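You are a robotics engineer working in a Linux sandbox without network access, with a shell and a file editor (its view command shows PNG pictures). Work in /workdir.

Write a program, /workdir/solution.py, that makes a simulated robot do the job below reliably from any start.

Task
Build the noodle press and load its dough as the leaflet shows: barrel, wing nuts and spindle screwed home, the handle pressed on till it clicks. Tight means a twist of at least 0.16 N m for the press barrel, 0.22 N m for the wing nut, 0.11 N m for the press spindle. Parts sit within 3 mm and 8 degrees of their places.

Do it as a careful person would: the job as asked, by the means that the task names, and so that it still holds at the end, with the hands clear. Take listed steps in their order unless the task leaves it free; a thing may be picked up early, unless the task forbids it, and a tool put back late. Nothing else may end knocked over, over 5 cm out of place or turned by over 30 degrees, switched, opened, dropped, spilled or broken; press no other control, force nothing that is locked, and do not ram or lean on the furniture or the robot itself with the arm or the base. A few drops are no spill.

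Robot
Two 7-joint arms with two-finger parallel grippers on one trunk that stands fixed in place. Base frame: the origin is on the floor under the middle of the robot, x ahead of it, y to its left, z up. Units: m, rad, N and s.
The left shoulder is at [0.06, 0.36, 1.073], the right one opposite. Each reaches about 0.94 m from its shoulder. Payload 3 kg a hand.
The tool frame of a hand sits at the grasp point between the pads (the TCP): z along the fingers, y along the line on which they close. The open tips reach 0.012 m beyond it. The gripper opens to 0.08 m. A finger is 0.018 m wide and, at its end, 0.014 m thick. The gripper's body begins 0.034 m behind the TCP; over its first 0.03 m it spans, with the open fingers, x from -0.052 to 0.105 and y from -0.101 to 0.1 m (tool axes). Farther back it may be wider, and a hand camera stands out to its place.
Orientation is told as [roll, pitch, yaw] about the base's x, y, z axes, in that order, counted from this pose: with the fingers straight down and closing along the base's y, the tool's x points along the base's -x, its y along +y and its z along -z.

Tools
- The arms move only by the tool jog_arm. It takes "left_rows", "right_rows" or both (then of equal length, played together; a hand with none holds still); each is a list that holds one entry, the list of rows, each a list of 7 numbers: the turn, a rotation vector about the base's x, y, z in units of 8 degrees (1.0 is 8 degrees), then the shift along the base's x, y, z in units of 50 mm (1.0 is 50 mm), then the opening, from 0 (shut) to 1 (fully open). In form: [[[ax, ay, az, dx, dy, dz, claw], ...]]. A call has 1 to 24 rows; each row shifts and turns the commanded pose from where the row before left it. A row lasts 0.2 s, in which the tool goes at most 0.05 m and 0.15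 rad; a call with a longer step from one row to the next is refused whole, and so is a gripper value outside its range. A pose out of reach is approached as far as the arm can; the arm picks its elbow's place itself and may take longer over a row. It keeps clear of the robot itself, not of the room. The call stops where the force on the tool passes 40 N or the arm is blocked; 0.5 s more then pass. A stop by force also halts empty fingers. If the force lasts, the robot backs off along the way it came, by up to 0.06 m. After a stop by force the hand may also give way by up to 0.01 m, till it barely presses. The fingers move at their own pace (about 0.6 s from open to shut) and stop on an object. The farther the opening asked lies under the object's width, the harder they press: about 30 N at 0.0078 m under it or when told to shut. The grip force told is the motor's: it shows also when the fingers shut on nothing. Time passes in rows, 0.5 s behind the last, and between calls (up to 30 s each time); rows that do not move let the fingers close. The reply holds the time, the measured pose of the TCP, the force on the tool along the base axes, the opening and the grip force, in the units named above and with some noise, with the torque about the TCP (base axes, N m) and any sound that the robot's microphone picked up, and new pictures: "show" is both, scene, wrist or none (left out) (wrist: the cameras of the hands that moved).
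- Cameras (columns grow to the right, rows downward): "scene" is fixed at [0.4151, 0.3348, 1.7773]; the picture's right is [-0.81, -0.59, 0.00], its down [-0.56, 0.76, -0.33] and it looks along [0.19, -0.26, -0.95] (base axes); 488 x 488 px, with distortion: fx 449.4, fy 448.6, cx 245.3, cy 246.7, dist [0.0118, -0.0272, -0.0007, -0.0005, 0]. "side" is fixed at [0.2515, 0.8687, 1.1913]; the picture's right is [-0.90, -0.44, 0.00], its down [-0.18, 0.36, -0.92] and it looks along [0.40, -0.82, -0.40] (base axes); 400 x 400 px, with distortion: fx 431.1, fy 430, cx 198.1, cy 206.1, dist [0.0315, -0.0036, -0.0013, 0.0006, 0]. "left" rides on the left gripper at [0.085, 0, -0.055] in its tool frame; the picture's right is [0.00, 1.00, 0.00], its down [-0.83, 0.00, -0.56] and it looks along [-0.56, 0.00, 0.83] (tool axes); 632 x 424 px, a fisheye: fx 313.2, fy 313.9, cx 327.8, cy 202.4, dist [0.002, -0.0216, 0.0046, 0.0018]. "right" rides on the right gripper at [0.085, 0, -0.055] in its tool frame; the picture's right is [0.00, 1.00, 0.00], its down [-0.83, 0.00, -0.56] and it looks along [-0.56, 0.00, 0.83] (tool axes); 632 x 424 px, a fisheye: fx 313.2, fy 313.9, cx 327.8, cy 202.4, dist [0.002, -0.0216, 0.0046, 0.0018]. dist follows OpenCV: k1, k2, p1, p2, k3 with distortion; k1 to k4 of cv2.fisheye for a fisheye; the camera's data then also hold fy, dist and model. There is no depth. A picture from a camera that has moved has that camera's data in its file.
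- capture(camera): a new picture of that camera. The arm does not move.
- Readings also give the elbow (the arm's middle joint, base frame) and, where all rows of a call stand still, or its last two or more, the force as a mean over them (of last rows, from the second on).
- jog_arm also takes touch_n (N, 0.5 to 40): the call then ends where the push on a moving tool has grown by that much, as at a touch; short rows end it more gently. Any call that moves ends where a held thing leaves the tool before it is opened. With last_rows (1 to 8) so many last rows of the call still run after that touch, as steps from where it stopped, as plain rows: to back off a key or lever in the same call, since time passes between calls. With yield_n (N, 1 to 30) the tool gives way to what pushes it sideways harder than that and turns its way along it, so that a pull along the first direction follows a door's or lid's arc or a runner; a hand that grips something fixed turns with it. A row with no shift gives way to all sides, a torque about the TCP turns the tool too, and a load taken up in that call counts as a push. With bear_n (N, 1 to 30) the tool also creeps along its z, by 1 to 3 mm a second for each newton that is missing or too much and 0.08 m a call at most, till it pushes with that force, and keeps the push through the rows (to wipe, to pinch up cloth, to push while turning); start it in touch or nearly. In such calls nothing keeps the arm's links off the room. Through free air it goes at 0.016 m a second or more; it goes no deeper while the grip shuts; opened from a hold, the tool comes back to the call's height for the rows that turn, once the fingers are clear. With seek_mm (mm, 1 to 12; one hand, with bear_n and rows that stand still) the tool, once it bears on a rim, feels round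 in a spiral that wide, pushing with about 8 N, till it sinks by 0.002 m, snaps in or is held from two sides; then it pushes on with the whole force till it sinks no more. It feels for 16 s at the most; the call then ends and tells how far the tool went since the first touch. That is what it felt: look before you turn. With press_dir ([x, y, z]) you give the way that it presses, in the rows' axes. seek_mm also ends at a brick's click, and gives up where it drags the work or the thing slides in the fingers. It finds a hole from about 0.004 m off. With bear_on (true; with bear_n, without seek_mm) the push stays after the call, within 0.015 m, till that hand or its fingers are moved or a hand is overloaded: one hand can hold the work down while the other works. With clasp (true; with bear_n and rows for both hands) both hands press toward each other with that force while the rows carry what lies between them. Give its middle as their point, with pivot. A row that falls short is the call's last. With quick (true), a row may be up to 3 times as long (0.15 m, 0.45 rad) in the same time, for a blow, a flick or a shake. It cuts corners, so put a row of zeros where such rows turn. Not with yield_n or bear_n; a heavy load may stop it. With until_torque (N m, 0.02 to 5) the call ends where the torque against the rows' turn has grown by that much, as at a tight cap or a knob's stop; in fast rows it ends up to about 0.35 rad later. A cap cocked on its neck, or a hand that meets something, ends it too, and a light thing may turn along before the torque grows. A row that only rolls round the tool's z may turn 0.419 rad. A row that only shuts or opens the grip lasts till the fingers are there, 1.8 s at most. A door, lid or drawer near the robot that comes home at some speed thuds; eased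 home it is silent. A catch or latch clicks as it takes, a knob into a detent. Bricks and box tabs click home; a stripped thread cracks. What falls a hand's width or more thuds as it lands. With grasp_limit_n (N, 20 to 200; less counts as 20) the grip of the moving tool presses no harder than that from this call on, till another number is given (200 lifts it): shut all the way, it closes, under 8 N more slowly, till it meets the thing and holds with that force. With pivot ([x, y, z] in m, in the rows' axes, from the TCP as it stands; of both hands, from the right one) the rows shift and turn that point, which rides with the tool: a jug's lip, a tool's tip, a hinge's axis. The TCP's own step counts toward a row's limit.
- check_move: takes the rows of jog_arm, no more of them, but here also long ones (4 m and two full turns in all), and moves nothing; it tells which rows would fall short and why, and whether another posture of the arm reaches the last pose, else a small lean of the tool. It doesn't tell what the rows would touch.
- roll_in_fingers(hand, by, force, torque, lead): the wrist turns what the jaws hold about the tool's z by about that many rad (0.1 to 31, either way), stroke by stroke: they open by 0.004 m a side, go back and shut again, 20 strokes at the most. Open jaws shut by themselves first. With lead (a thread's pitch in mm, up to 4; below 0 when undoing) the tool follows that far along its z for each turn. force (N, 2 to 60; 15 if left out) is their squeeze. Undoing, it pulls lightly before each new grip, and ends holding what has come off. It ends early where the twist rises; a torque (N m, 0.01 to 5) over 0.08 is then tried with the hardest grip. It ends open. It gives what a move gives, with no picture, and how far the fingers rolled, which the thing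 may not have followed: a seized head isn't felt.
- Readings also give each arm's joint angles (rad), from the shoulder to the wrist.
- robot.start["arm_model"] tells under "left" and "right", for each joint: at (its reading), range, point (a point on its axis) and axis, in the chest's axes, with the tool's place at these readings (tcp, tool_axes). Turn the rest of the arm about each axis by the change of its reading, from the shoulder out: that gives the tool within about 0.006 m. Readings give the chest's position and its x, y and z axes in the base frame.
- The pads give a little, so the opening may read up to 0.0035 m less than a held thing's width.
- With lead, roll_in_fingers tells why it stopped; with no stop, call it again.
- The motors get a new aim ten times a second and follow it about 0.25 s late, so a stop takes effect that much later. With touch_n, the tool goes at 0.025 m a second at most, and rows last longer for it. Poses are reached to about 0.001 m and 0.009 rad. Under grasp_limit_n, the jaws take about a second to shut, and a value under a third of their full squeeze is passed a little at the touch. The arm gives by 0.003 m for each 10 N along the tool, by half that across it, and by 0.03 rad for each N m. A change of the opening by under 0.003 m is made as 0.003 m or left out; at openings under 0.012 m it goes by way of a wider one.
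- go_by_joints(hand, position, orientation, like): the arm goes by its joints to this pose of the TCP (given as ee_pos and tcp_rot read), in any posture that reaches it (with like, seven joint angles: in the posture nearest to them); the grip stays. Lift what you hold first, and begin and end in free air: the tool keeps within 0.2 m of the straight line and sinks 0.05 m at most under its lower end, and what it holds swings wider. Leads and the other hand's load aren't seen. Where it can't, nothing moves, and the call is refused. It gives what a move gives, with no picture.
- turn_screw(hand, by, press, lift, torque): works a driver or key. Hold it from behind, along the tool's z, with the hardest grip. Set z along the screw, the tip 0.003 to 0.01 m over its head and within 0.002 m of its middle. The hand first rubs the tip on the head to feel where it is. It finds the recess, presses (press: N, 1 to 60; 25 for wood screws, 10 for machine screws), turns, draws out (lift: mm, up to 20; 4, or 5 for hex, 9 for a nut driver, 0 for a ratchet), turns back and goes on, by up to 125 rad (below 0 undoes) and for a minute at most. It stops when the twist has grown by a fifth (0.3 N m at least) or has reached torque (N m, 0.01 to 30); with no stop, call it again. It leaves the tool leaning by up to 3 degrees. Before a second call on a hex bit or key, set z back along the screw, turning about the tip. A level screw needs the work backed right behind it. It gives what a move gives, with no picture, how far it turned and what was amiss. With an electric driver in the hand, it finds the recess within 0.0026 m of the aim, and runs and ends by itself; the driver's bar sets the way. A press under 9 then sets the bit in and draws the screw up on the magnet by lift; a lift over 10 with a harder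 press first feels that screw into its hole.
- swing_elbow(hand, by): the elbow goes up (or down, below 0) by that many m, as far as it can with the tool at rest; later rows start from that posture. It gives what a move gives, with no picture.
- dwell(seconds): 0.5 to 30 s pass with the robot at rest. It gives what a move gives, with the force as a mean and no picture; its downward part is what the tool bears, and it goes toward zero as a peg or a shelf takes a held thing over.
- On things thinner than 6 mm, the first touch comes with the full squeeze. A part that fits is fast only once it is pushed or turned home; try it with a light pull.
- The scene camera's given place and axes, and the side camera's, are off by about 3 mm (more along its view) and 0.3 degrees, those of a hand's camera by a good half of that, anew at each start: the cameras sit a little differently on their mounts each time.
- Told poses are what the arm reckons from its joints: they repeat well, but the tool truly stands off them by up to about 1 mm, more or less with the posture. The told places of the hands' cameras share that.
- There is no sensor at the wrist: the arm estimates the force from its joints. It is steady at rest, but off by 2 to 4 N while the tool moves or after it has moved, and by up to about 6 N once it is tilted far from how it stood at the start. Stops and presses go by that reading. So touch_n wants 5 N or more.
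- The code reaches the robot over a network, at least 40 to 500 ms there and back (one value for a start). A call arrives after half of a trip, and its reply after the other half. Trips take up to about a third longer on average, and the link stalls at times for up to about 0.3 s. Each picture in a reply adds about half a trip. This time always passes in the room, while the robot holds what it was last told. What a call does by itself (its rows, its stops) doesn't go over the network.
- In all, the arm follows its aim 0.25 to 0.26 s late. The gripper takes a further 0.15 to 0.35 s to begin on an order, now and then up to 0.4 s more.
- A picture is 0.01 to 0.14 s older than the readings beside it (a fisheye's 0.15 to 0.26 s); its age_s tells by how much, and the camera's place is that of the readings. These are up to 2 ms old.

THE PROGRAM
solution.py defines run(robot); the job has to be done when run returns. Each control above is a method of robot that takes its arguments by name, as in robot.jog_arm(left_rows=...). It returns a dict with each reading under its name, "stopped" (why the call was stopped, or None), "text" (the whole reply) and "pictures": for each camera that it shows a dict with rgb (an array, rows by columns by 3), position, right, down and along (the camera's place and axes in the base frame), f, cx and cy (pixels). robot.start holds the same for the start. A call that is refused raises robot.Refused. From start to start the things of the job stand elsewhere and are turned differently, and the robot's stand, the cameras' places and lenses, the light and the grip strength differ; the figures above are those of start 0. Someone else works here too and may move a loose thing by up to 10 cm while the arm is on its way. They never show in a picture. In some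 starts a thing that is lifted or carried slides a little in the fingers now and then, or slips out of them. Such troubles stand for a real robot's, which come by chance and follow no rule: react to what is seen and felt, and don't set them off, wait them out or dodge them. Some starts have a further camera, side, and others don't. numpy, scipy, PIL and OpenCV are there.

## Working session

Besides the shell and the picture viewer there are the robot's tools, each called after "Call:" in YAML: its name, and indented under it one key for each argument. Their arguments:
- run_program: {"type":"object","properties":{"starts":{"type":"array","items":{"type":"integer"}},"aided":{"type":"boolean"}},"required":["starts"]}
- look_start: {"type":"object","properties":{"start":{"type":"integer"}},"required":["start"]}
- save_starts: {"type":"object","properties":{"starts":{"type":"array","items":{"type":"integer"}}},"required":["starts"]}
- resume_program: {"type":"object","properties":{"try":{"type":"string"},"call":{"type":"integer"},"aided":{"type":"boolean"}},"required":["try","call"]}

Start 0 reads:
time: 0.0
left_ee_pos: [0.5229, 0.167, 1.066]
left_tcp_rot: [0.0, 0.0, -0.002]
left_force: [0.0, 0.0, 0.0]
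left_wrist_torque: [0.0, 0.0, 0.0]
left_gripper_width: 0.08
left_grip_force: 0.2
left_joint angles: [0.305, -0.131, 0.087, 2.234, 0.014, 1.037, 0.384]
left_elbow: [0.0959, 0.341, 1.3971]
right_ee_pos: [0.4528, -0.2684, 1.0333]
right_tcp_rot: [0.0, 0.002, 0.0]
right_force: [0.0, 0.0, 0.0]
right_wrist_torque: [0.0, 0.0, 0.0]
right_gripper_width: 0.08
right_grip_force: 0.0
right_joint angles: [0.098, -0.396, 0.127, 2.583, 0.061, 0.953, 0.18]
right_elbow: [0.013, -0.3541, 1.396]
chest position: [-0.0, 0.0, 1.0731]
chest axes: [[1.0, 0.0, 0.0], [0.0, 1.0, 0.0], [0.0, 0.0, 1.0]]
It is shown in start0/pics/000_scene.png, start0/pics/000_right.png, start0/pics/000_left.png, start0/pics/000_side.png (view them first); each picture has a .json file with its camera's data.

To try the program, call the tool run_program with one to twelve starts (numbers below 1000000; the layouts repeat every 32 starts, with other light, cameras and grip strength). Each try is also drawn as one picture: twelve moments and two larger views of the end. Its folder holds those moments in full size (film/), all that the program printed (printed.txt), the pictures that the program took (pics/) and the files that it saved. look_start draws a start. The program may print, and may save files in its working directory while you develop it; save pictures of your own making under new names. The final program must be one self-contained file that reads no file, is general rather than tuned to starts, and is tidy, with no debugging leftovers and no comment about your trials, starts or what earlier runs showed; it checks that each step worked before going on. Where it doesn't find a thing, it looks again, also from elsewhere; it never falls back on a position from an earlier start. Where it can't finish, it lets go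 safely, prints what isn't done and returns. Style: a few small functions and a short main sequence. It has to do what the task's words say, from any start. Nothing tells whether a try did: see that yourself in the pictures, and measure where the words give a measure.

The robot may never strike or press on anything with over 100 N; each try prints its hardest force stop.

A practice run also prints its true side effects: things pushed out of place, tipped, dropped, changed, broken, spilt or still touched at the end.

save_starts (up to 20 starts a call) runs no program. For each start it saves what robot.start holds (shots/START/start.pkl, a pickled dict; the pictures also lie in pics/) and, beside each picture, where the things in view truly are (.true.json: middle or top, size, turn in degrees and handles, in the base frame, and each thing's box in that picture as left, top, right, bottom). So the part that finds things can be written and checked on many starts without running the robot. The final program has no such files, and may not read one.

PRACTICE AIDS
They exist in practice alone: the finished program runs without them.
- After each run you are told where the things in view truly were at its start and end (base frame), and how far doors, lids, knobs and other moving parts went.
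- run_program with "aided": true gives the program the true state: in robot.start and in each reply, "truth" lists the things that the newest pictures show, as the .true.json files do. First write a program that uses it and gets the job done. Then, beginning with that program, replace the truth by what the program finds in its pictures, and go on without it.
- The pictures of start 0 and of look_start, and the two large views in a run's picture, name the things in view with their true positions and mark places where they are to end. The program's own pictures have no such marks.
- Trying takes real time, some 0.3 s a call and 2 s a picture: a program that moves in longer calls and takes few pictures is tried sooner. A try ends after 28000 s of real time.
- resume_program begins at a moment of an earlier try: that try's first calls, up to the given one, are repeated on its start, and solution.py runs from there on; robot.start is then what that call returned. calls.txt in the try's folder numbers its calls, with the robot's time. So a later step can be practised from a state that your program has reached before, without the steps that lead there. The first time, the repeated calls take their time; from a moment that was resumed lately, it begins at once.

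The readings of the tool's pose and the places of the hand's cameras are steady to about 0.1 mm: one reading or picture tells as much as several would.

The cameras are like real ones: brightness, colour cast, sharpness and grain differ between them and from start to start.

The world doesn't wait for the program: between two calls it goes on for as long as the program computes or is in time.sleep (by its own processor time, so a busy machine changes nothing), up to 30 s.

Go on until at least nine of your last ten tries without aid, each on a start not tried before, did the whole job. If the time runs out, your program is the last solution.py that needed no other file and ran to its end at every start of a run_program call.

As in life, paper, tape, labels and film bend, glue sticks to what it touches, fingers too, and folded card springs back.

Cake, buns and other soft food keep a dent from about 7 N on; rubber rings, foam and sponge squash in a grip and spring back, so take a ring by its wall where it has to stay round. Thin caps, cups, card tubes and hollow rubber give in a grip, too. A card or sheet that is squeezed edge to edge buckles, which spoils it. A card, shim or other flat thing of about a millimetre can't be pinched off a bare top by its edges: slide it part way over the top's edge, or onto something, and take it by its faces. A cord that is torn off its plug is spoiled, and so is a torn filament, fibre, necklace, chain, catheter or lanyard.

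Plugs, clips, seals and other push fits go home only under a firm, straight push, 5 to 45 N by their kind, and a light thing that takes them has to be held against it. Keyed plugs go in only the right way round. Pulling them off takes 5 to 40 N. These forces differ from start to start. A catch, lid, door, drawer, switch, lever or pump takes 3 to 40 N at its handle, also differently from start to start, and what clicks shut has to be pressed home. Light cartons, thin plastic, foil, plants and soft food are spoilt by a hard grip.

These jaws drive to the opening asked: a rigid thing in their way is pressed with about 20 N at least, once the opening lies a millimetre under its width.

```bash
cd /workdir; ls -laR . | head -50; cat start0/pics/*.json; nproc; free -g; python3 -c "import cv2, numpy, scipy; print(cv2.__version__, numpy.__version__, scipy.__version__)"
```

```text
.:
total 16
drwxr-xr-x  4 agent agent 4096 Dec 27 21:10 .
drwxr-xr-x 22 root  root  4096 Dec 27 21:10 ..
drwxr-xr-x  2 agent agent 4096 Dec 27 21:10 pics
drwxr-xr-x  3 agent agent 4096 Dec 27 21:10 start0

./pics:
total 8
drwxr-xr-x 2 agent agent 4096 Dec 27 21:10 .
drwxr-xr-x 4 agent agent 4096 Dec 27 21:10 ..

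./start0:
total 12
drwxr-xr-x 3 agent agent 4096 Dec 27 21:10 .
drwxr-xr-x 4 agent agent 4096 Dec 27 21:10 ..
drwxr-xr-x 2 agent agent 4096 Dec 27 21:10 pics

./start0/pics:
total 1412
drwxr-xr-x 2 agent agent   4096 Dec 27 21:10 .
drwxr-xr-x 3 agent agent   4096 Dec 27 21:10 ..
-rw-r--r-- 1 agent agent    271 Jan  1  1970 000_left.json
-rw-r--r-- 1 agent agent 417162 Jan  1  1970 000_left.png
-rw-r--r-- 1 agent agent    272 Jan  1  1970 000_right.json
-rw-r--r-- 1 agent agent 397869 Jan  1  1970 000_right.png
-rw-r--r-- 1 agent agent    279 Jan  1  1970 000_scene.json
-rw-r--r-- 1 agent agent 362317 Jan  1  1970 000_scene.png
-rw-r--r-- 1 agent agent    276 Jan  1  1970 000_side.json
-rw-r--r-- 1 agent agent 235523 Jan  1  1970 000_side.png
{"position": [0.4377, 0.1668, 1.1202], "right": [0.0017, 1.0, -0.0011], "down": [0.8267, -0.0009, 0.5625], "along": [0.5625, -0.002, -0.8267], "f": 313.2, "cx": 327.8, "cy": 202.4, "fy": 313.9, "dist": [0.002, -0.0216, 0.0046, 0.0018], "model": "fisheye", "age_s": 0.169}{"position": [0.3678, -0.2685, 1.0882], "right": [0.0002, 1.0, -0.0009], "down": [0.8276, 0.0004, 0.5613], "along": [0.5613, -0.0008, -0.8276], "f": 313.2, "cx": 327.8, "cy": 202.4, "fy": 313.9, "dist": [0.002, -0.0216, 0.0046, 0.0018], "model": "fisheye", "age_s": 0.162}{"position": [0.4151, 0.3348, 1.7773], "right": [-0.8062, -0.5917, 0.0], "down": [-0.5595, 0.7623, -0.3255], "along": [0.1926, -0.2624, -0.9455], "f": 449.4, "cx": 245.3, "cy": 246.7, "fy": 448.6, "dist": [0.0118, -0.0272, -0.0007, -0.0005, 0], "model": "radial", "age_s": 0.028}{"position": [0.2515, 0.8687, 1.1913], "right": [-0.8995, -0.437, 0.0], "down": [-0.1752, 0.3606, -0.9161], "along": [0.4004, -0.824, -0.4009], "f": 431.1, "cx": 198.1, "cy": 206.1, "fy": 430.0, "dist": [0.0315, -0.0036, -0.0013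, 0.0006, 0], "model": "radial", "age_s": 0.034}2
               total        used        free      shared  buff/cache   available
Mem:               3           0           3           0           0           3
Swap:              0           0           0
4.12.0 2.3.5 1.16.1
```

View /workdir/start0/pics/000_scene.png

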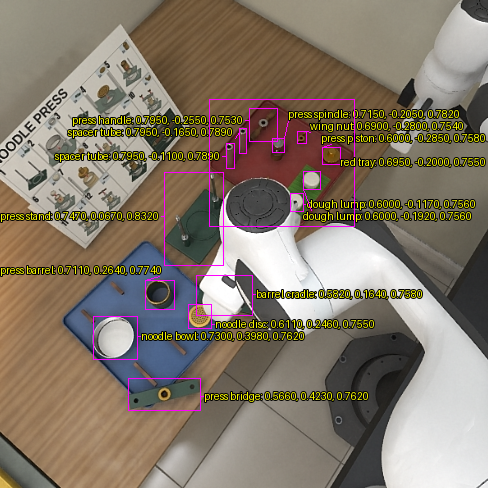

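View /workdir/start0/pics/000_right.png

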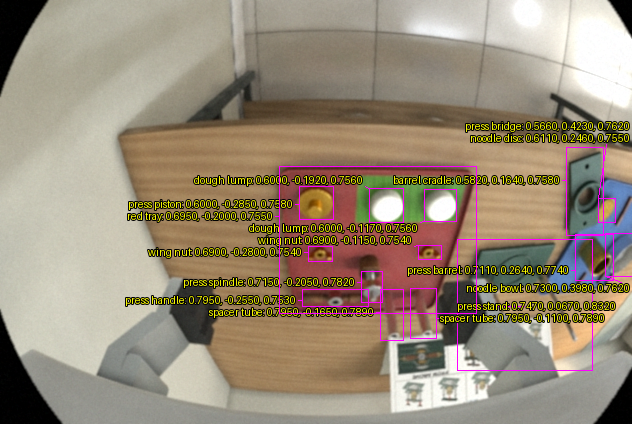

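View /workdir/start0/pics/000_left.png

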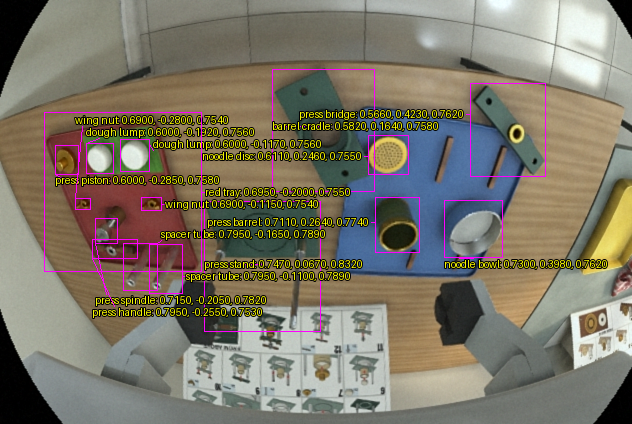

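View /workdir/start0/pics/000_side.png

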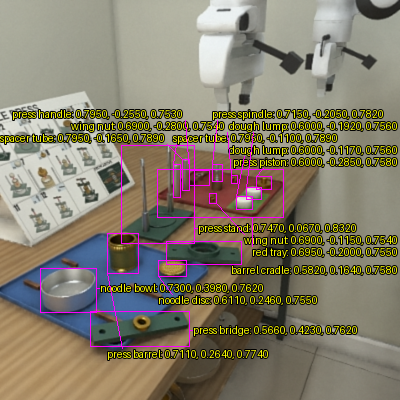

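Call:
save_starts:
  starts: [0,1,2,3,4,5,6,7,8,9,10,11,12,13,14,15,16,17,18,19]

```text
shots/0: start.pkl, pics/000_scene.true.json, pics/000_right.true.json, pics/000_left.true.json, pics/000_side.true.json
shots/1: start.pkl, pics/000_scene.true.json, pics/000_right.true.json, pics/000_left.true.json, pics/000_side.true.json
shots/2: start.pkl, pics/000_scene.true.json, pics/000_right.true.json, pics/000_left.true.json, pics/000_side.true.json
shots/3: start.pkl, pics/000_scene.true.json, pics/000_right.true.json, pics/000_left.true.json, pics/000_side.true.json
shots/4: start.pkl, pics/000_scene.true.json, pics/000_right.true.json, pics/000_left.true.json, pics/000_side.true.json
shots/5: start.pkl, pics/000_scene.true.json, pics/000_right.true.json, pics/000_left.true.json, pics/000_side.true.json
shots/6: start.pkl, pics/000_scene.true.json, pics/000_right.true.json, pics/000_left.true.json, pics/000_side.true.json
shots/7: start.pkl, pics/000_scene.true.json, pics/000_right.true.json, pics/000_left.true.json, pics/000_side.true.json
shots/8: start.pkl, pics/000_scene.true.json, pics/000_right.true.json, pics/000_left.true.json, pics/000_side.true.json
shots/9: start.pkl, pics/000_scene.true.json, pics/000_right.true.json, pics/000_left.true.json, pics/000_side.true.json
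shots/10: start.pkl, pics/000_scene.true.json, pics/000_right.true.json, pics/000_left.true.json, pics/000_side.true.json
shots/11: start.pkl, pics/000_scene.true.json, pics/000_right.true.json, pics/000_left.true.json, pics/000_side.true.json
shots/12: start.pkl, pics/000_scene.true.json, pics/000_right.true.json, pics/000_left.true.json, pics/000_side.true.json
shots/13: start.pkl, pics/000_scene.true.json, pics/000_right.true.json, pics/000_left.true.json, pics/000_side.true.json
shots/14: start.pkl, pics/000_scene.true.json, pics/000_right.true.json, pics/000_left.true.json, pics/000_side.true.json
shots/15: start.pkl, pics/000_scene.true.json, pics/000_right.true.json, pics/000_left.true.json, pics/000_side.true.json
shots/16: start.pkl, pics/000_scene.true.json, pics/000_right.true.json, pics/000_left.true.json, pics/000_side.true.json
shots/17: start.pkl, pics/000_scene.true.json, pics/000_right.true.json, pics/000_left.true.json, pics/000_side.true.json
shots/18: start.pkl, pics/000_scene.true.json, pics/000_right.true.json, pics/000_left.true.json, pics/000_side.true.json
shots/19: start.pkl, pics/000_scene.true.json, pics/000_right.true.json, pics/000_left.true.json, pics/000_side.true.json
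```

Call:
save_starts:
  starts: [20,21,22,23,24,25,26,27,28,29,30,31]

```text
shots/20: start.pkl, pics/000_scene.true.json, pics/000_right.true.json, pics/000_left.true.json, pics/000_side.true.json
shots/21: start.pkl, pics/000_scene.true.json, pics/000_right.true.json, pics/000_left.true.json, pics/000_side.true.json
shots/22: start.pkl, pics/000_scene.true.json, pics/000_right.true.json, pics/000_left.true.json, pics/000_side.true.json
shots/23: start.pkl, pics/000_scene.true.json, pics/000_right.true.json, pics/000_left.true.json, pics/000_side.true.json
shots/24: start.pkl, pics/000_scene.true.json, pics/000_right.true.json, pics/000_left.true.json, pics/000_side.true.json
shots/25: start.pkl, pics/000_scene.true.json, pics/000_right.true.json, pics/000_left.true.json, pics/000_side.true.json
shots/26: start.pkl, pics/000_scene.true.json, pics/000_right.true.json, pics/000_left.true.json, pics/000_side.true.json
shots/27: start.pkl, pics/000_scene.true.json, pics/000_right.true.json, pics/000_left.true.json, pics/000_side.true.json
shots/28: start.pkl, pics/000_scene.true.json, pics/000_right.true.json, pics/000_left.true.json, pics/000_side.true.json
shots/29: start.pkl, pics/000_scene.true.json, pics/000_right.true.json, pics/000_left.true.json, pics/000_side.true.json
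shots/30: start.pkl, pics/000_scene.true.json, pics/000_right.true.json, pics/000_left.true.json, pics/000_side.true.json
shots/31: start.pkl, pics/000_scene.true.json, pics/000_right.true.json, pics/000_left.true.json, pics/000_side.true.json
```

```bash
cd /workdir; ls -la shots/0 shots/0/pics; cat shots/0/pics/000_scene.true.json; echo; python3 -c "
import pickle
d=pickle.load(open('shots/0/start.pkl','rb'))
for k,v in d.items():
    if k=='pictures':
        for c,p in v.items(): print(c,{a:(b if a!='rgb' else b.shape) for a,b in p.items()})
    else: print(k,v)
"
```

```text
shots/0:
total 2756
drwxr-xr-x  3 agent agent    4096 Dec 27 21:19 .
drwxr-xr-x 34 agent agent    4096 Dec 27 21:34 ..
drwxr-xr-x  2 agent agent    4096 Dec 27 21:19 pics
-rw-r--r--  1 agent agent 2807677 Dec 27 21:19 start.pkl

shots/0/pics:
total 1376
drwxr-xr-x 2 agent agent   4096 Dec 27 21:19 .
drwxr-xr-x 3 agent agent   4096 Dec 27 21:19 ..
-rw-r--r-- 1 agent agent    271 Jan  1  1970 000_left.json
-rw-r--r-- 1 agent agent 407997 Jan  1  1970 000_left.png
-rw-r--r-- 1 agent agent   2758 Jan  1  1970 000_left.true.json
-rw-r--r-- 1 agent agent    272 Jan  1  1970 000_right.json
-rw-r--r-- 1 agent agent 388571 Jan  1  1970 000_right.png
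-rw-r--r-- 1 agent agent   2768 Jan  1  1970 000_right.true.json
-rw-r--r-- 1 agent agent    279 Jan  1  1970 000_scene.json
-rw-r--r-- 1 agent agent 348281 Jan  1  1970 000_scene.png
-rw-r--r-- 1 agent agent   2737 Jan  1  1970 000_scene.true.json
-rw-r--r-- 1 agent agent    276 Jan  1  1970 000_side.json
-rw-r--r-- 1 agent agent 213844 Jan  1  1970 000_side.png
-rw-r--r-- 1 agent agent   2765 Jan  1  1970 000_side.true.json
{"time_s": 0.0, "things": [{"name": "press stand", "centre": [0.747, 0.067, 0.832], "size": [0.17, 0.11, 0.184], "yaw": -88.0, "tilt": 0, "foot_top_z": [0.74, 0.924], "box": [164, 172, 223, 265]}, {"name": "noodle bowl", "centre": [0.73, 0.398, 0.762], "size": [0.09, 0.09, 0.036], "yaw": -96.0, "tilt": 0, "foot_top_z": [0.744, 0.78], "box": [93, 316, 137, 359]}, {"name": "barrel cradle", "centre": [0.582, 0.164, 0.758], "size": [0.15, 0.068, 0.019], "yaw": 25.0, "tilt": 7, "foot_top_z": [0.74, 0.776], "box": [196, 275, 252, 315]}, {"name": "noodle disc", "centre": [0.611, 0.246, 0.755], "size": [0.053, 0.053, 0.004], "yaw": -95.0, "tilt": 0, "foot_top_z": [0.753, 0.757], "box": [188, 304, 211, 328]}, {"name": "press piston", "centre": [0.6, -0.285, 0.758], "size": [0.046, 0.046, 0.029], "yaw": -90.0, "tilt": 0, "foot_top_z": [0.744, 0.773], "box": [322, 147, 340, 164]}, {"name": "press bridge", "centre": [0.566, 0.423, 0.762], "size": [0.15, 0.03, 0.018], "yaw": 51.0, "tilt": 14, "foot_top_z": [0.74, 0.783], "box": [128, 378, 200, 410]}, {"name": "dough lump", "centre": [0.6, -0.117, 0.756], "size": [0.043, 0.043, 0.024], "yaw": -90.0, "tilt": 0, "foot_top_z": [0.744, 0.768], "box": [290, 193, 303, 211]}, {"name": "spacer tube", "centre": [0.795, -0.11, 0.789], "size": [0.018, 0.018, 0.09], "yaw": -90.0, "tilt": 0, "foot_top_z": [0.744, 0.834], "box":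 [226, 143, 234, 168]}, {"name": "dough lump", "centre": [0.6, -0.192, 0.756], "size": [0.043, 0.043, 0.024], "yaw": -90.0, "tilt": 0, "foot_top_z": [0.744, 0.768], "box": [303, 171, 320, 189]}, {"name": "spacer tube", "centre": [0.795, -0.165, 0.789], "size": [0.018, 0.018, 0.09], "yaw": -90.0, "tilt": 0, "foot_top_z": [0.744, 0.834], "box": [239, 128, 246, 153]}, {"name": "press barrel", "centre": [0.711, 0.264, 0.774], "size": [0.057, 0.057, 0.06], "yaw": -96.0, "tilt": 0, "foot_top_z": [0.744, 0.804], "box": [145, 280, 174, 309]}, {"name": "wing nut", "centre": [0.69, -0.115, 0.754], "size": [0.036, 0.017, 0.021], "yaw": -90.0, "tilt": 0, "foot_top_z": [0.744, 0.765]}, {"name": "wing nut", "centre": [0.69, -0.28, 0.754], "size": [0.036, 0.017, 0.021], "yaw": -90.0, "tilt": 0, "foot_top_z": [0.744, 0.765], "box": [297, 131, 306, 143]}, {"name": "press spindle", "centre": [0.715, -0.205, 0.782], "size": [0.028, 0.028, 0.076], "yaw": -90.0, "tilt": 0, "foot_top_z": [0.744, 0.82], "box": [272, 138, 284, 152]}, {"name": "press handle", "centre": [0.795, -0.255, 0.753], "size": [0.112, 0.024, 0.018], "yaw": -90.0, "tilt": 0, "foot_top_z": [0.744, 0.762], "box": [249, 108, 277, 141]}, {"name": "red tray", "centre": [0.695, -0.2, 0.755], "size": [0.26, 0.29, 0.03], "yaw": -90.0, "tilt": 0, "foot_top_z": [0.74, 0.77], "box": [209, 99, 354, 226]}]}
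stopped None
text time: 0.0
left_ee_pos: [0.5229, 0.167, 1.066]
left_tcp_rot: [0.0, 0.0, -0.002]
left_force: [0.0, 0.0, 0.0]
left_wrist_torque: [0.0, 0.0, 0.0]
left_gripper_width: 0.08
left_grip_force: 0.2
left_joint angles: [0.305, -0.131, 0.087, 2.234, 0.014, 1.037, 0.384]
left_elbow: [0.0959, 0.341, 1.3971]
right_ee_pos: [0.4528, -0.2684, 1.0333]
right_tcp_rot: [0.0, 0.002, 0.0]
right_force: [0.0, 0.0, 0.0]
right_wrist_torque: [0.0, 0.0, 0.0]
right_gripper_width: 0.08
right_grip_force: 0.0
right_joint angles: [0.098, -0.396, 0.127, 2.583, 0.061, 0.953, 0.18]
right_elbow: [0.013, -0.3541, 1.396]
chest position: [-0.0, 0.0, 1.0731]
chest axes: [[1.0, 0.0, 0.0], [0.0, 1.0, 0.0], [0.0, 0.0, 1.0]]
time 0.0
left_ee_pos [0.5229, 0.167, 1.066]
left_tcp_rot [0.0, 0.0, -0.002]
left_force [0.0, 0.0, 0.0]
left_wrist_torque [0.0, 0.0, 0.0]
left_gripper_width 0.08
left_grip_force 0.2
left_joint angles [0.305, -0.131, 0.087, 2.234, 0.014, 1.037, 0.384]
left_elbow [0.0959, 0.341, 1.3971]
right_ee_pos [0.4528, -0.2684, 1.0333]
right_tcp_rot [0.0, 0.002, 0.0]
right_force [0.0, 0.0, 0.0]
right_wrist_torque [0.0, 0.0, 0.0]
right_gripper_width 0.08
right_grip_force 0.0
right_joint angles [0.098, -0.396, 0.127, 2.583, 0.061, 0.953, 0.18]
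right_elbow [0.013, -0.3541, 1.396]
chest position [-0.0, 0.0, 1.0731]
chest axes [[1.0, 0.0, 0.0], [0.0, 1.0, 0.0], [0.0, 0.0, 1.0]]
scene {'position': array([0.4151, 0.3348, 1.7773]), 'right': array([-0.8062, -0.5917,  0.    ]), 'down': array([-0.5595,  0.7623, -0.3255]), 'along': array([ 0.1926, -0.2624, -0.9455]), 'f': 449.4, 'cx': 245.3, 'cy': 246.7, 'fy': 448.6, 'dist': array([ 0.0118, -0.0272, -0.0007, -0.0005,  0.    ]), 'model': 'radial', 'age_s': 0.028, 'rgb': (488, 488, 3)}
right {'position': array([ 0.3678, -0.2685,  1.0882]), 'right': array([ 2.e-04,  1.e+00, -9.e-04]), 'down': array([8.276e-01, 4.000e-04, 5.613e-01]), 'along': array([ 5.613e-01, -8.000e-04, -8.276e-01]), 'f': 313.2, 'cx': 327.8, 'cy': 202.4, 'fy': 313.9, 'dist': array([ 0.002 , -0.0216,  0.0046,  0.0018]), 'model': 'fisheye', 'age_s': 0.162, 'rgb': (424, 632, 3)}
left {'position': array([0.4377, 0.1668, 1.1202]), 'right': array([ 0.0017,  1.    , -0.0011]), 'down': array([ 0.8267, -0.0009,  0.5625]), 'along': array([ 0.5625, -0.002 , -0.8267]), 'f': 313.2, 'cx': 327.8, 'cy': 202.4, 'fy': 313.9, 'dist': array([ 0.002 , -0.0216,  0.0046,  0.0018]), 'model': 'fisheye', 'age_s': 0.169, 'rgb': (424, 632, 3)}
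side {'position': array([0.2515, 0.8687, 1.1913]), 'right': array([-0.8995, -0.437 ,  0.    ]), 'down': array([-0.1752,  0.3606, -0.9161]), 'along': array([ 0.4004, -0.824 , -0.4009]), 'f': 431.1, 'cx': 198.1, 'cy': 206.1, 'fy': 430.0, 'dist': array([ 0.0315, -0.0036, -0.0013,  0.0006,  0.    ]), 'model': 'radial', 'age_s': 0.034, 'rgb': (400, 400, 3)}
arm_model {'left': {'at': [0.30473, -0.1309, 0.08744, 2.23437, 0.01326, 1.0369, 0.3838], 'range': [[-2.86234, 2.86234], [-1.72788, 1.72788], [-2.86234, 2.86234], [0.10472, 3.03687], [-2.86234, 2.86234], [-0.57596, 3.12414], [-3.64774, 2.07694]], 'point': [[0.06, 0.36, 0.0], [0.06, 0.36, 0.0], [0.0206, 0.3724, 0.3133], [0.0962, 0.3411, 0.324], [0.4412, 0.2002, 0.2], [0.4412, 0.2002, 0.2], [0.5228, 0.1671, 0.093]], 'axis': [[0.0, 0.0, -1.0], [0.3001, 0.9539, 0.0], [0.1246, -0.0392, -0.9914], [0.3816, 0.9243, 0.0114], [-0.7983, 0.3233, 0.5081], [0.3753, 0.9269, -0.0001], [-0.0009, 0.0004, 1.0]], 'slides': [False, False, False, False, False, False, False], 'tcp': [0.5229, 0.1671, -0.007], 'tool_axes': [[-1.0, 0.0009, -0.0009], [0.0009, 1.0, -0.0004], [0.0009, -0.0004, -1.0]]}, 'right': {'at': [0.09826, -0.39689, 0.12741, 2.58361, 0.06039, 0.95382, 0.18029], 'range': [[-2.86234, 2.86234], [-1.72788, 1.72788], [-2.86234, 2.86234], [0.10472, 3.03687], [-2.86234, 2.86234], [-0.57596, 3.12414], [-3.64774, 2.07694]], 'point': [[0.06, -0.36, 0.0], [0.06, -0.36, 0.0], [-0.0616, -0.372, 0.2914], [0.0125, -0.3542, 0.3231], [0.3664, -0.2844, 0.1677], [0.3664, -0.2844, 0.1677], [0.4529, -0.2686, 0.0606]], 'axis': [[0.0, 0.0, 1.0], [-0.0981, 0.9952, 0.0], [-0.3847, -0.0379, 0.9223], [-0.2139, 0.9756, -0.0491], [0.8017, 0.1466, -0.5794], [-0.1798, 0.9837, 0.0001], [-0.001, -0.0001, -1.0]], 'slides': [False, False, False, False, False, False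, False], 'tcp': [0.4528, -0.2686, -0.0394], 'tool_axes': [[-1.0, -0.0005, 0.001], [-0.0006, 1.0, -0.0001], [-0.001, -0.0001, -1.0]]}}
```

```bash
cd /workdir; mkdir -p dev view; cat > dev/truth.py <<'E'
import json,glob,sys
def truth(s):
    th={}
    best=None
    for c in ['scene','left','right','side']:
        try: d=json.load(open(f'/workdir/shots/{s}/pics/000_{c}.true.json'))
        except: continue
        for t in d['things']:
            th[(t['name'],tuple(t['centre']))]=t
    return sorted(th.values(),key=lambda t:t['name'])
if __name__=='__main__':
    import pickle
    for s in range(32):
        d=pickle.load(open(f'/workdir/shots/{s}/start.pkl','rb'))
        print('==',s,d['left_ee_pos'],d['right_ee_pos'],d['chest position'],list(d['pictures']))
        for t in truth(s):
            print('   %-14s'%t['name'],t['centre'],t['size'],t['yaw'],t['tilt'],t['foot_top_z'],{k:v for k,v in t.items() if k not in('name','centre','size','yaw','tilt','foot_top_z','box')} or '')
E
python3 dev/truth.py | head -150
```

```text
== 0 [0.5229, 0.167, 1.066] [0.4528, -0.2684, 1.0333] [-0.0, 0.0, 1.0731] ['scene', 'right', 'left', 'side']
   barrel cradle  [0.582, 0.164, 0.758] [0.15, 0.068, 0.019] 25.0 7 [0.74, 0.776] 
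   dough lump     [0.6, -0.117, 0.756] [0.043, 0.043, 0.024] -90.0 0 [0.744, 0.768] 
   dough lump     [0.6, -0.192, 0.756] [0.043, 0.043, 0.024] -90.0 0 [0.744, 0.768] 
   noodle bowl    [0.73, 0.398, 0.762] [0.09, 0.09, 0.036] -96.0 0 [0.744, 0.78] 
   noodle disc    [0.611, 0.246, 0.755] [0.053, 0.053, 0.004] -95.0 0 [0.753, 0.757] 
   press barrel   [0.711, 0.264, 0.774] [0.057, 0.057, 0.06] -96.0 0 [0.744, 0.804] 
   press bridge   [0.566, 0.423, 0.762] [0.15, 0.03, 0.018] 51.0 14 [0.74, 0.783] 
   press handle   [0.795, -0.255, 0.753] [0.112, 0.024, 0.018] -90.0 0 [0.744, 0.762] 
   press piston   [0.6, -0.285, 0.758] [0.046, 0.046, 0.029] -90.0 0 [0.744, 0.773] 
   press spindle  [0.715, -0.205, 0.782] [0.028, 0.028, 0.076] -90.0 0 [0.744, 0.82] 
   press stand    [0.747, 0.067, 0.832] [0.17, 0.11, 0.184] -88.0 0 [0.74, 0.924] 
   red tray       [0.695, -0.2, 0.755] [0.26, 0.29, 0.03] -90.0 0 [0.74, 0.77] 
   spacer tube    [0.795, -0.11, 0.789] [0.018, 0.018, 0.09] -90.0 0 [0.744, 0.834] 
   spacer tube    [0.795, -0.165, 0.789] [0.018, 0.018, 0.09] -90.0 0 [0.744, 0.834] 
   wing nut       [0.69, -0.115, 0.754] [0.036, 0.017, 0.021] -90.0 0 [0.744, 0.765] 
   wing nut       [0.69, -0.28, 0.754] [0.036, 0.017, 0.021] -90.0 0 [0.744, 0.765] 
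== 1 [0.5563, 0.1999, 1.0081] [0.4596, -0.2581, 0.9871] [-0.0, -0.0001, 1.073] ['scene', 'right', 'left', 'side']
   barrel cradle  [0.474, 0.181, 0.76] [0.15, 0.068, 0.019] -44.0 8 [0.74, 0.781] 
   dough lump     [0.5, -0.117, 0.756] [0.043, 0.043, 0.024] -90.0 0 [0.744, 0.768] 
   dough lump     [0.5, -0.192, 0.756] [0.043, 0.043, 0.024] -90.0 0 [0.744, 0.768] 
   noodle bowl    [0.601, 0.415, 0.762] [0.09, 0.09, 0.036] -86.0 0 [0.744, 0.78] 
   noodle disc    [0.509, 0.245, 0.755] [0.053, 0.053, 0.004] -86.0 0 [0.753, 0.757] 
   press barrel   [0.604, 0.28, 0.774] [0.057, 0.057, 0.06] -86.0 0 [0.744, 0.804] 
   press bridge   [0.713, 0.293, 0.762] [0.15, 0.03, 0.018] 106.0 0 [0.753, 0.771] 
   press handle   [0.695, -0.255, 0.753] [0.112, 0.024, 0.018] -90.0 0 [0.744, 0.762] 
   press piston   [0.5, -0.285, 0.758] [0.046, 0.046, 0.029] -90.0 0 [0.744, 0.773] 
   press spindle  [0.615, -0.205, 0.782] [0.028, 0.028, 0.076] -90.0 0 [0.744, 0.82] 
   press stand    [0.662, 0.059, 0.832] [0.17, 0.11, 0.184] -66.0 0 [0.74, 0.924] 
   red tray       [0.595, -0.2, 0.755] [0.26, 0.29, 0.03] -90.0 0 [0.74, 0.77] 
   spacer tube    [0.695, -0.11, 0.789] [0.018, 0.018, 0.09] -90.0 0 [0.744, 0.834] 
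   spacer tube    [0.695, -0.165, 0.789] [0.018, 0.018, 0.09] -90.0 0 [0.744, 0.834] 
   wing nut       [0.59, -0.115, 0.754] [0.036, 0.017, 0.021] -90.0 0 [0.744, 0.765] 
   wing nut       [0.59, -0.28, 0.754] [0.036, 0.017, 0.021] -90.0 0 [0.744, 0.765] 
== 2 [0.4781, 0.0826, 1.0396] [0.4693, -0.3164, 1.065] [0.0001, 0.0, 1.073] ['scene', 'right', 'left', 'side']
   barrel cradle  [0.645, 0.281, 0.762] [0.15, 0.068, 0.019] 146.0 0 [0.753, 0.772] 
   dough lump     [0.65, -0.217, 0.756] [0.043, 0.043, 0.024] -90.0 0 [0.744, 0.768] 
   dough lump     [0.65, -0.292, 0.756] [0.043, 0.043, 0.024] -90.0 0 [0.744, 0.768] 
   noodle bowl    [0.781, 0.308, 0.762] [0.09, 0.09, 0.036] -84.0 0 [0.744, 0.78] 
   noodle disc    [0.695, 0.135, 0.755] [0.053, 0.053, 0.004] -84.0 0 [0.753, 0.757] 
   press barrel   [0.788, 0.173, 0.774] [0.057, 0.057, 0.06] -84.0 0 [0.744, 0.804] 
   press bridge   [0.925, 0.333, 0.755] [0.15, 0.03, 0.018] 101.0 30 [0.74, 0.771] 
   press handle   [0.845, -0.355, 0.753] [0.112, 0.024, 0.018] -90.0 0 [0.744, 0.762] 
   press piston   [0.65, -0.385, 0.758] [0.046, 0.046, 0.029] -90.0 0 [0.744, 0.773] 
   press spindle  [0.765, -0.305, 0.782] [0.028, 0.028, 0.076] -90.0 0 [0.744, 0.82] 
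   press stand    [0.778, -0.028, 0.832] [0.17, 0.11, 0.184] -82.0 0 [0.74, 0.924] 
   red tray       [0.745, -0.3, 0.755] [0.26, 0.29, 0.03] -90.0 0 [0.74, 0.77] 
   spacer tube    [0.845, -0.21, 0.789] [0.018, 0.018, 0.09] -90.0 0 [0.744, 0.834] 
   spacer tube    [0.845, -0.265, 0.789] [0.018, 0.018, 0.09] -90.0 0 [0.744, 0.834] 
   wing nut       [0.74, -0.215, 0.754] [0.036, 0.017, 0.021] -90.0 0 [0.744, 0.765] 
   wing nut       [0.74, -0.38, 0.754] [0.036, 0.017, 0.021] -90.0 0 [0.744, 0.765] 
== 3 [0.5673, 0.1598, 1.0115] [0.559, -0.3613, 0.9933] [0.0, 0.0002, 1.0729] ['scene', 'right', 'left', 'side']
   barrel cradle  [0.512, 0.283, 0.762] [0.15, 0.068, 0.019] 63.0 0 [0.753, 0.772] 
   dough lump     [0.55, -0.167, 0.756] [0.043, 0.043, 0.024] -90.0 0 [0.744, 0.768] 
   dough lump     [0.55, -0.242, 0.756] [0.043, 0.043, 0.024] -90.0 0 [0.744, 0.768] 
   noodle bowl    [0.659, 0.361, 0.762] [0.09, 0.09, 0.036] -88.0 0 [0.744, 0.78] 
   noodle disc    [0.563, 0.194, 0.755] [0.053, 0.053, 0.004] -88.0 0 [0.753, 0.757] 
   press barrel   [0.659, 0.226, 0.774] [0.057, 0.057, 0.06] -88.0 0 [0.744, 0.804] 
   press bridge   [0.554, 0.128, 0.758] [0.15, 0.03, 0.018] 163.0 13 [0.74, 0.776] 
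   press handle   [0.745, -0.305, 0.753] [0.112, 0.024, 0.018] -90.0 0 [0.744, 0.762] 
   press piston   [0.55, -0.335, 0.758] [0.046, 0.046, 0.029] -90.0 0 [0.744, 0.773] 
   press spindle  [0.665, -0.255, 0.782] [0.028, 0.028, 0.076] -90.0 0 [0.744, 0.82] 
   press stand    [0.721, 0.039, 0.832] [0.17, 0.11, 0.184] -86.0 0 [0.74, 0.924] 
   red tray       [0.645, -0.25, 0.755] [0.26, 0.29, 0.03] -90.0 0 [0.74, 0.77] 
   spacer tube    [0.745, -0.16, 0.789] [0.018, 0.018, 0.09] -90.0 0 [0.744, 0.834] 
   spacer tube    [0.745, -0.215, 0.789] [0.018, 0.018, 0.09] -90.0 0 [0.744, 0.834] 
   wing nut       [0.64, -0.165, 0.754] [0.036, 0.017, 0.021] -90.0 0 [0.744, 0.765] 
   wing nut       [0.64, -0.33, 0.754] [0.036, 0.017, 0.021] -90.0 0 [0.744, 0.765] 
== 4 [0.6841, 0.1199, 1.0088] [0.485, -0.2572, 0.996] [-0.0, 0.0001, 1.073] ['scene', 'right', 'left', 'side']
   barrel cradle  [0.623, 0.082, 0.759] [0.15, 0.068, 0.019] -61.0 7 [0.74, 0.778] 
   blue tray      [0.745, 0.251, 0.746] [0.27, 0.29, 0.013] -88.0 0 [0.74, 0.753] 
   dough lump     [0.65, -0.217, 0.756] [0.043, 0.043, 0.024] -90.0 0 [0.744, 0.768] 
   dough lump     [0.65, -0.292, 0.756] [0.043, 0.043, 0.024] -90.0 0 [0.744, 0.768] 
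   noodle bowl    [0.761, 0.327, 0.762] [0.09, 0.09, 0.036] -88.0 0 [0.744, 0.78] 
   noodle disc    [0.663, 0.161, 0.755] [0.053, 0.053, 0.004] -88.0 0 [0.753, 0.757] 
   press barrel   [0.759, 0.192, 0.774] [0.057, 0.057, 0.06] -88.0 0 [0.744, 0.804] 
   press bridge   [0.878, 0.157, 0.762] [0.15, 0.03, 0.018] 57.0 0 [0.753, 0.771] 
   press handle   [0.845, -0.355, 0.753] [0.112, 0.024, 0.018] -90.0 0 [0.744, 0.762] 
   press piston   [0.65, -0.385, 0.758] [0.046, 0.046, 0.029] -90.0 0 [0.744, 0.773] 
   press spindle  [0.765, -0.305, 0.782] [0.028, 0.028, 0.076] -90.0 0 [0.744, 0.82] 
   press stand    [0.798, -0.041, 0.832] [0.17, 0.11, 0.184] -88.0 0 [0.74, 0.924] 
   spacer tube    [0.845, -0.21, 0.789] [0.018, 0.018, 0.09] -90.0 0 [0.744, 0.834] 
   spacer tube    [0.845, -0.265, 0.789] [0.018, 0.018, 0.09] -90.0 0 [0.744, 0.834] 
   wing nut       [0.74, -0.215, 0.754] [0.036, 0.017, 0.021] -90.0 0 [0.744, 0.765] 
   wing nut       [0.74, -0.38, 0.754] [0.036, 0.017, 0.021] -90.0 0 [0.744, 0.765] 
== 5 [0.61, 0.2207, 1.0404] [0.4922, -0.2792, 1.0521] [-0.0001, -0.0001, 1.0729] ['scene', 'right', 'left', 'side']
   barrel cradle  [0.402, 0.374, 0.762] [0.15, 0.068, 0.019] -90.0 0 [0.753, 0.772] 
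   dough lump     [0.4, -0.117, 0.756] [0.043, 0.043, 0.024] -90.0 0 [0.744, 0.768] 
   dough lump     [0.4, -0.192, 0.756] [0.043, 0.043, 0.024] -90.0 0 [0.744, 0.768] 
   noodle bowl    [0.505, 0.41, 0.762] [0.09, 0.09, 0.036] -90.0 0 [0.744, 0.78] 
   noodle disc    [0.403, 0.246, 0.755] [0.053, 0.053, 0.004] -90.0 0 [0.753, 0.757] 
   press barrel   [0.5, 0.275, 0.774] [0.057, 0.057, 0.06] -90.0 0 [0.744, 0.804] 
   press bridge   [0.488, 0.496, 0.749] [0.15, 0.03, 0.018] -176.0 0 [0.74, 0.758] 
   press handle   [0.595, -0.255, 0.753] [0.112, 0.024, 0.018] -90.0 0 [0.744, 0.762] 
   press piston   [0.4, -0.285, 0.758] [0.046, 0.046, 0.029] -90.0 0 [0.744, 0.773] 
   press spindle  [0.515, -0.205, 0.782] [0.028, 0.028, 0.076] -90.0 0 [0.744, 0.82] 
   press stand    [0.526, 0.063, 0.832] [0.17, 0.11, 0.184] -95.0 0 [0.74, 0.924] 
   red tray       [0.495, -0.2, 0.755] [0.26, 0.29, 0.03] -90.0 0 [0.74, 0.77] 
   spacer tube    [0.595, -0.11, 0.789] [0.018, 0.018, 0.09] -90.0 0 [0.744, 0.834] 
   spacer tube    [0.595, -0.165, 0.789] [0.018, 0.018, 0.09] -90.0 0 [0.744, 0.834] 
   wing nut       [0.49, -0.115, 0.754] [0.036, 0.017, 0.021] -90.0 0 [0.744, 0.765] 
   wing nut       [0.49, -0.28, 0.754] [0.036, 0.017, 0.021] -90.0 0 [0.744, 0.765] 
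== 6 [0.4083, 0.0432, 1.0637] [0.4295, -0.3137, 1.0346] [0.0003, -0.0, 1.0731] ['scene', 'right', 'left', 'side']
   barrel cradle  [0.477, 0.267, 0.762] [0.15, 0.068, 0.019] -62.0 0 [0.753, 0.772] 
   dough lump     [0.5, -0.217, 0.756] [0.043, 0.043, 0.024] -90.0 0 [0.744, 0.768] 
   dough lump     [0.5, -0.292, 0.756] [0.043, 0.043, 0.024] -90.0 0 [0.744, 0.768] 
   noodle bowl    [0.606, 0.322, 0.762] [0.09, 0.09, 0.036] -91.0 0 [0.744, 0.78] 
   noodle disc    [0.5, 0.16, 0.755] [0.053, 0.053, 0.004] -91.0 0 [0.753, 0.757] 
   press barrel   [0.598, 0.187, 0.774] [0.057, 0.057, 0.06] -91.0 0 [0.744, 0.804] 
   press bridge   [0.692, 0.285, 0.762] [0.15, 0.03, 0.018] -91.0 0 [0.753, 0.771] 
   press handle   [0.695, -0.355, 0.753] [0.112, 0.024, 0.018] -90.0 0 [0.744, 0.762] 
   press piston   [0.5, -0.385, 0.758] [0.046, 0.046, 0.029] -90.0 0 [0.744, 0.773] 
   press spindle  [0.615, -0.305, 0.782] [0.028, 0.028, 0.076] -90.0 0 [0.744, 0.82] 
   press stand    [0.662, -0.015, 0.832] [0.17, 0.11, 0.184] -75.0 0 [0.74, 0.924] 
   red tray       [0.595, -0.3, 0.755] [0.26, 0.29, 0.03] -90.0 0 [0.74, 0.77] 
   spacer tube    [0.695, -0.21, 0.789] [0.018, 0.018, 0.09] -90.0 0 [0.744, 0.834] 
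   spacer tube    [0.695, -0.265, 0.789] [0.018, 0.018, 0.09] -90.0 0 [0.744, 0.834] 
   wing nut       [0.59, -0.215, 0.754] [0.036, 0.017, 0.021] -90.0 0 [0.744, 0.765] 
   wing nut       [0.59, -0.38, 0.754] [0.036, 0.017, 0.021] -90.0 0 [0.744, 0.765] 
== 7 [0.5573, 0.2271, 0.9923] [0.6037, -0.3057, 1.0268] [-0.0001, 0.0002, 1.0731] ['scene', 'right', 'left', 'side']
   barrel cradle  [0.387, 0.096, 0.749] [0.15, 0.068, 0.019] -166.0 0 [0.74, 0.759] 
   blue tray      [0.513, 0.349, 0.746] [0.27, 0.29, 0.013] -90.0 0 [0.74, 0.753] 
   dough lump     [0.404, -0.126, 0.756] [0.043, 0.043, 0.024] -87.0 0 [0.744, 0.768] 
   dough lump     [0.407, -0.201, 0.756] [0.043, 0.043, 0.024] -87.0 0 [0.744, 0.768] 
   noodle bowl    [0.53, 0.424, 0.762] [0.09, 0.09, 0.036] -90.0 0 [0.744, 0.78] 
   noodle disc    [0.428, 0.261, 0.755] [0.053, 0.053, 0.004] -90.0 0 [0.753, 0.757] 
   press barrel   [0.525, 0.289, 0.774] [0.057, 0.057, 0.06] -90.0 0 [0.744, 0.804] 
   press bridge   [0.694, 0.447, 0.757] [0.15, 0.03, 0.018] -143.0 7 [0.74, 0.775] 
   press handle   [0.605, -0.255, 0.753] [0.112, 0.024, 0.018] -87.0 0 [0.744, 0.762] 
   press piston   [0.412, -0.294, 0.758] [0.046, 0.046, 0.029] -87.0 0 [0.744, 0.773] 
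   press spindle  [0.523, -0.208, 0.782] [0.028, 0.028, 0.076] -87.0 0 [0.744, 0.82] 
   press stand    [0.559, 0.067, 0.832] [0.17, 0.11, 0.184] -75.0 0 [0.74, 0.924] 
   spacer tube    [0.598, -0.11, 0.789] [0.018, 0.018, 0.09] -87.0 0 [0.744, 0.834] 
   spacer tube    [0.601, -0.165, 0.789] [0.018, 0.018, 0.09] -87.0 0 [0.744, 0.834] 
   wing nut       [0.494, -0.12, 0.754] [0.036, 0.017, 0.021] -87.0 0 [0.744, 0.765] 
   wing nut       [0.501, -0.285, 0.754] [0.036, 0.017, 0.021] -87.0 0 [0.744, 0.765] 
== 8 [0.5929, 0.2782, 0.999] [0.479, -0.2315, 1.0304] [0.0, 0.0002, 1.073] ['scene', 'right', 'left', 'side']
   barrel cradle  [0.589, 0.39, 0.762] [0.15, 0.068, 0.019] -88.0 0 [0.753, 0.772] 
   blue tray      [0.676, 0.353, 0.746] [0.27, 0.29, 0.013] -88.0 0 [0.74, 0.753] 
   dough lump     [0.545, -0.126, 0.756] [0.043, 0.043, 0.024] -88.0 0 [0.744, 0.768] 
   dough lump     [0.548, -0.2, 0.756] [0.043, 0.043, 0.024] -88.0 0 [0.744, 0.768] 
   noodle bowl    [0.691, 0.428, 0.762] [0.09, 0.09, 0.036] -88.0 0 [0.744, 0.78] 
   noodle disc    [0.593, 0.262, 0.755] [0.053, 0.053, 0.004] -88.0 0 [0.753, 0.757] 
   press barrel   [0.69, 0.293, 0.774] [0.057, 0.057, 0.06] -88.0 0 [0.744, 0.804] 
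   press bridge   [0.779, 0.396, 0.762] [0.15, 0.03, 0.018] -88.0 0 [0.753, 0.771] 
   press handle   [0.745, -0.255, 0.753] [0.112, 0.024, 0.018] -88.0 0 [0.744, 0.762] 
   press piston   [0.551, -0.293, 0.758] [0.046, 0.046, 0.029] -88.0 0 [0.744, 0.773] 
   press spindle  [0.663, -0.209, 0.782] [0.028, 0.028, 0.076] -88.0 0 [0.744, 0.82] 
   press stand    [0.698, 0.077, 0.832] [0.17, 0.11, 0.184] -95.0 0 [0.74, 0.924] 
   spacer tube    [0.739, -0.111, 0.789] [0.018, 0.018, 0.09] -88.0 0 [0.744, 0.834] Traceback (most recent call last):
  File "/workdir/dev/truth.py", line 17, in <module>
    print('   %-14s'%t['name'],t['centre'],t['size'],t['yaw'],t['tilt'],t['foot_top_z'],{k:v for k,v in t.items() if k not in('name','centre','size','yaw','tilt','foot_top_z','box')} or '')
    ~~~~~^^^^^^^^^^^^^^^^^^^^^^^^^^^^^^^^^^^^^^^^^^^^^^^^^^^^^^^^^^^^^^^^^^^^^^^^^^^^^^^^^^^^^^^^^^^^^^^^^^^^^^^^^^^^^^^^^^^^^^^^^^^^^^^^^^^^^^^^^^^^^^^^^^^^^^^^^^^^^^^^^^^^^^^^^^^^^^^^^^^^
BrokenPipeError: [Errno 32] Broken pipe
```

```bash
cd /workdir; python3 -c "
import cv2
for c in ['scene','side','left','right']:
    im=cv2.imread(f'shots/0/pics/000_{c}.png'); cv2.imwrite(f'view/s0_{c}.png',cv2.resize(im,None,fx=2.5,fy=2.5,interpolation=cv2.INTER_CUBIC))
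"
```

```text
(no output)
```

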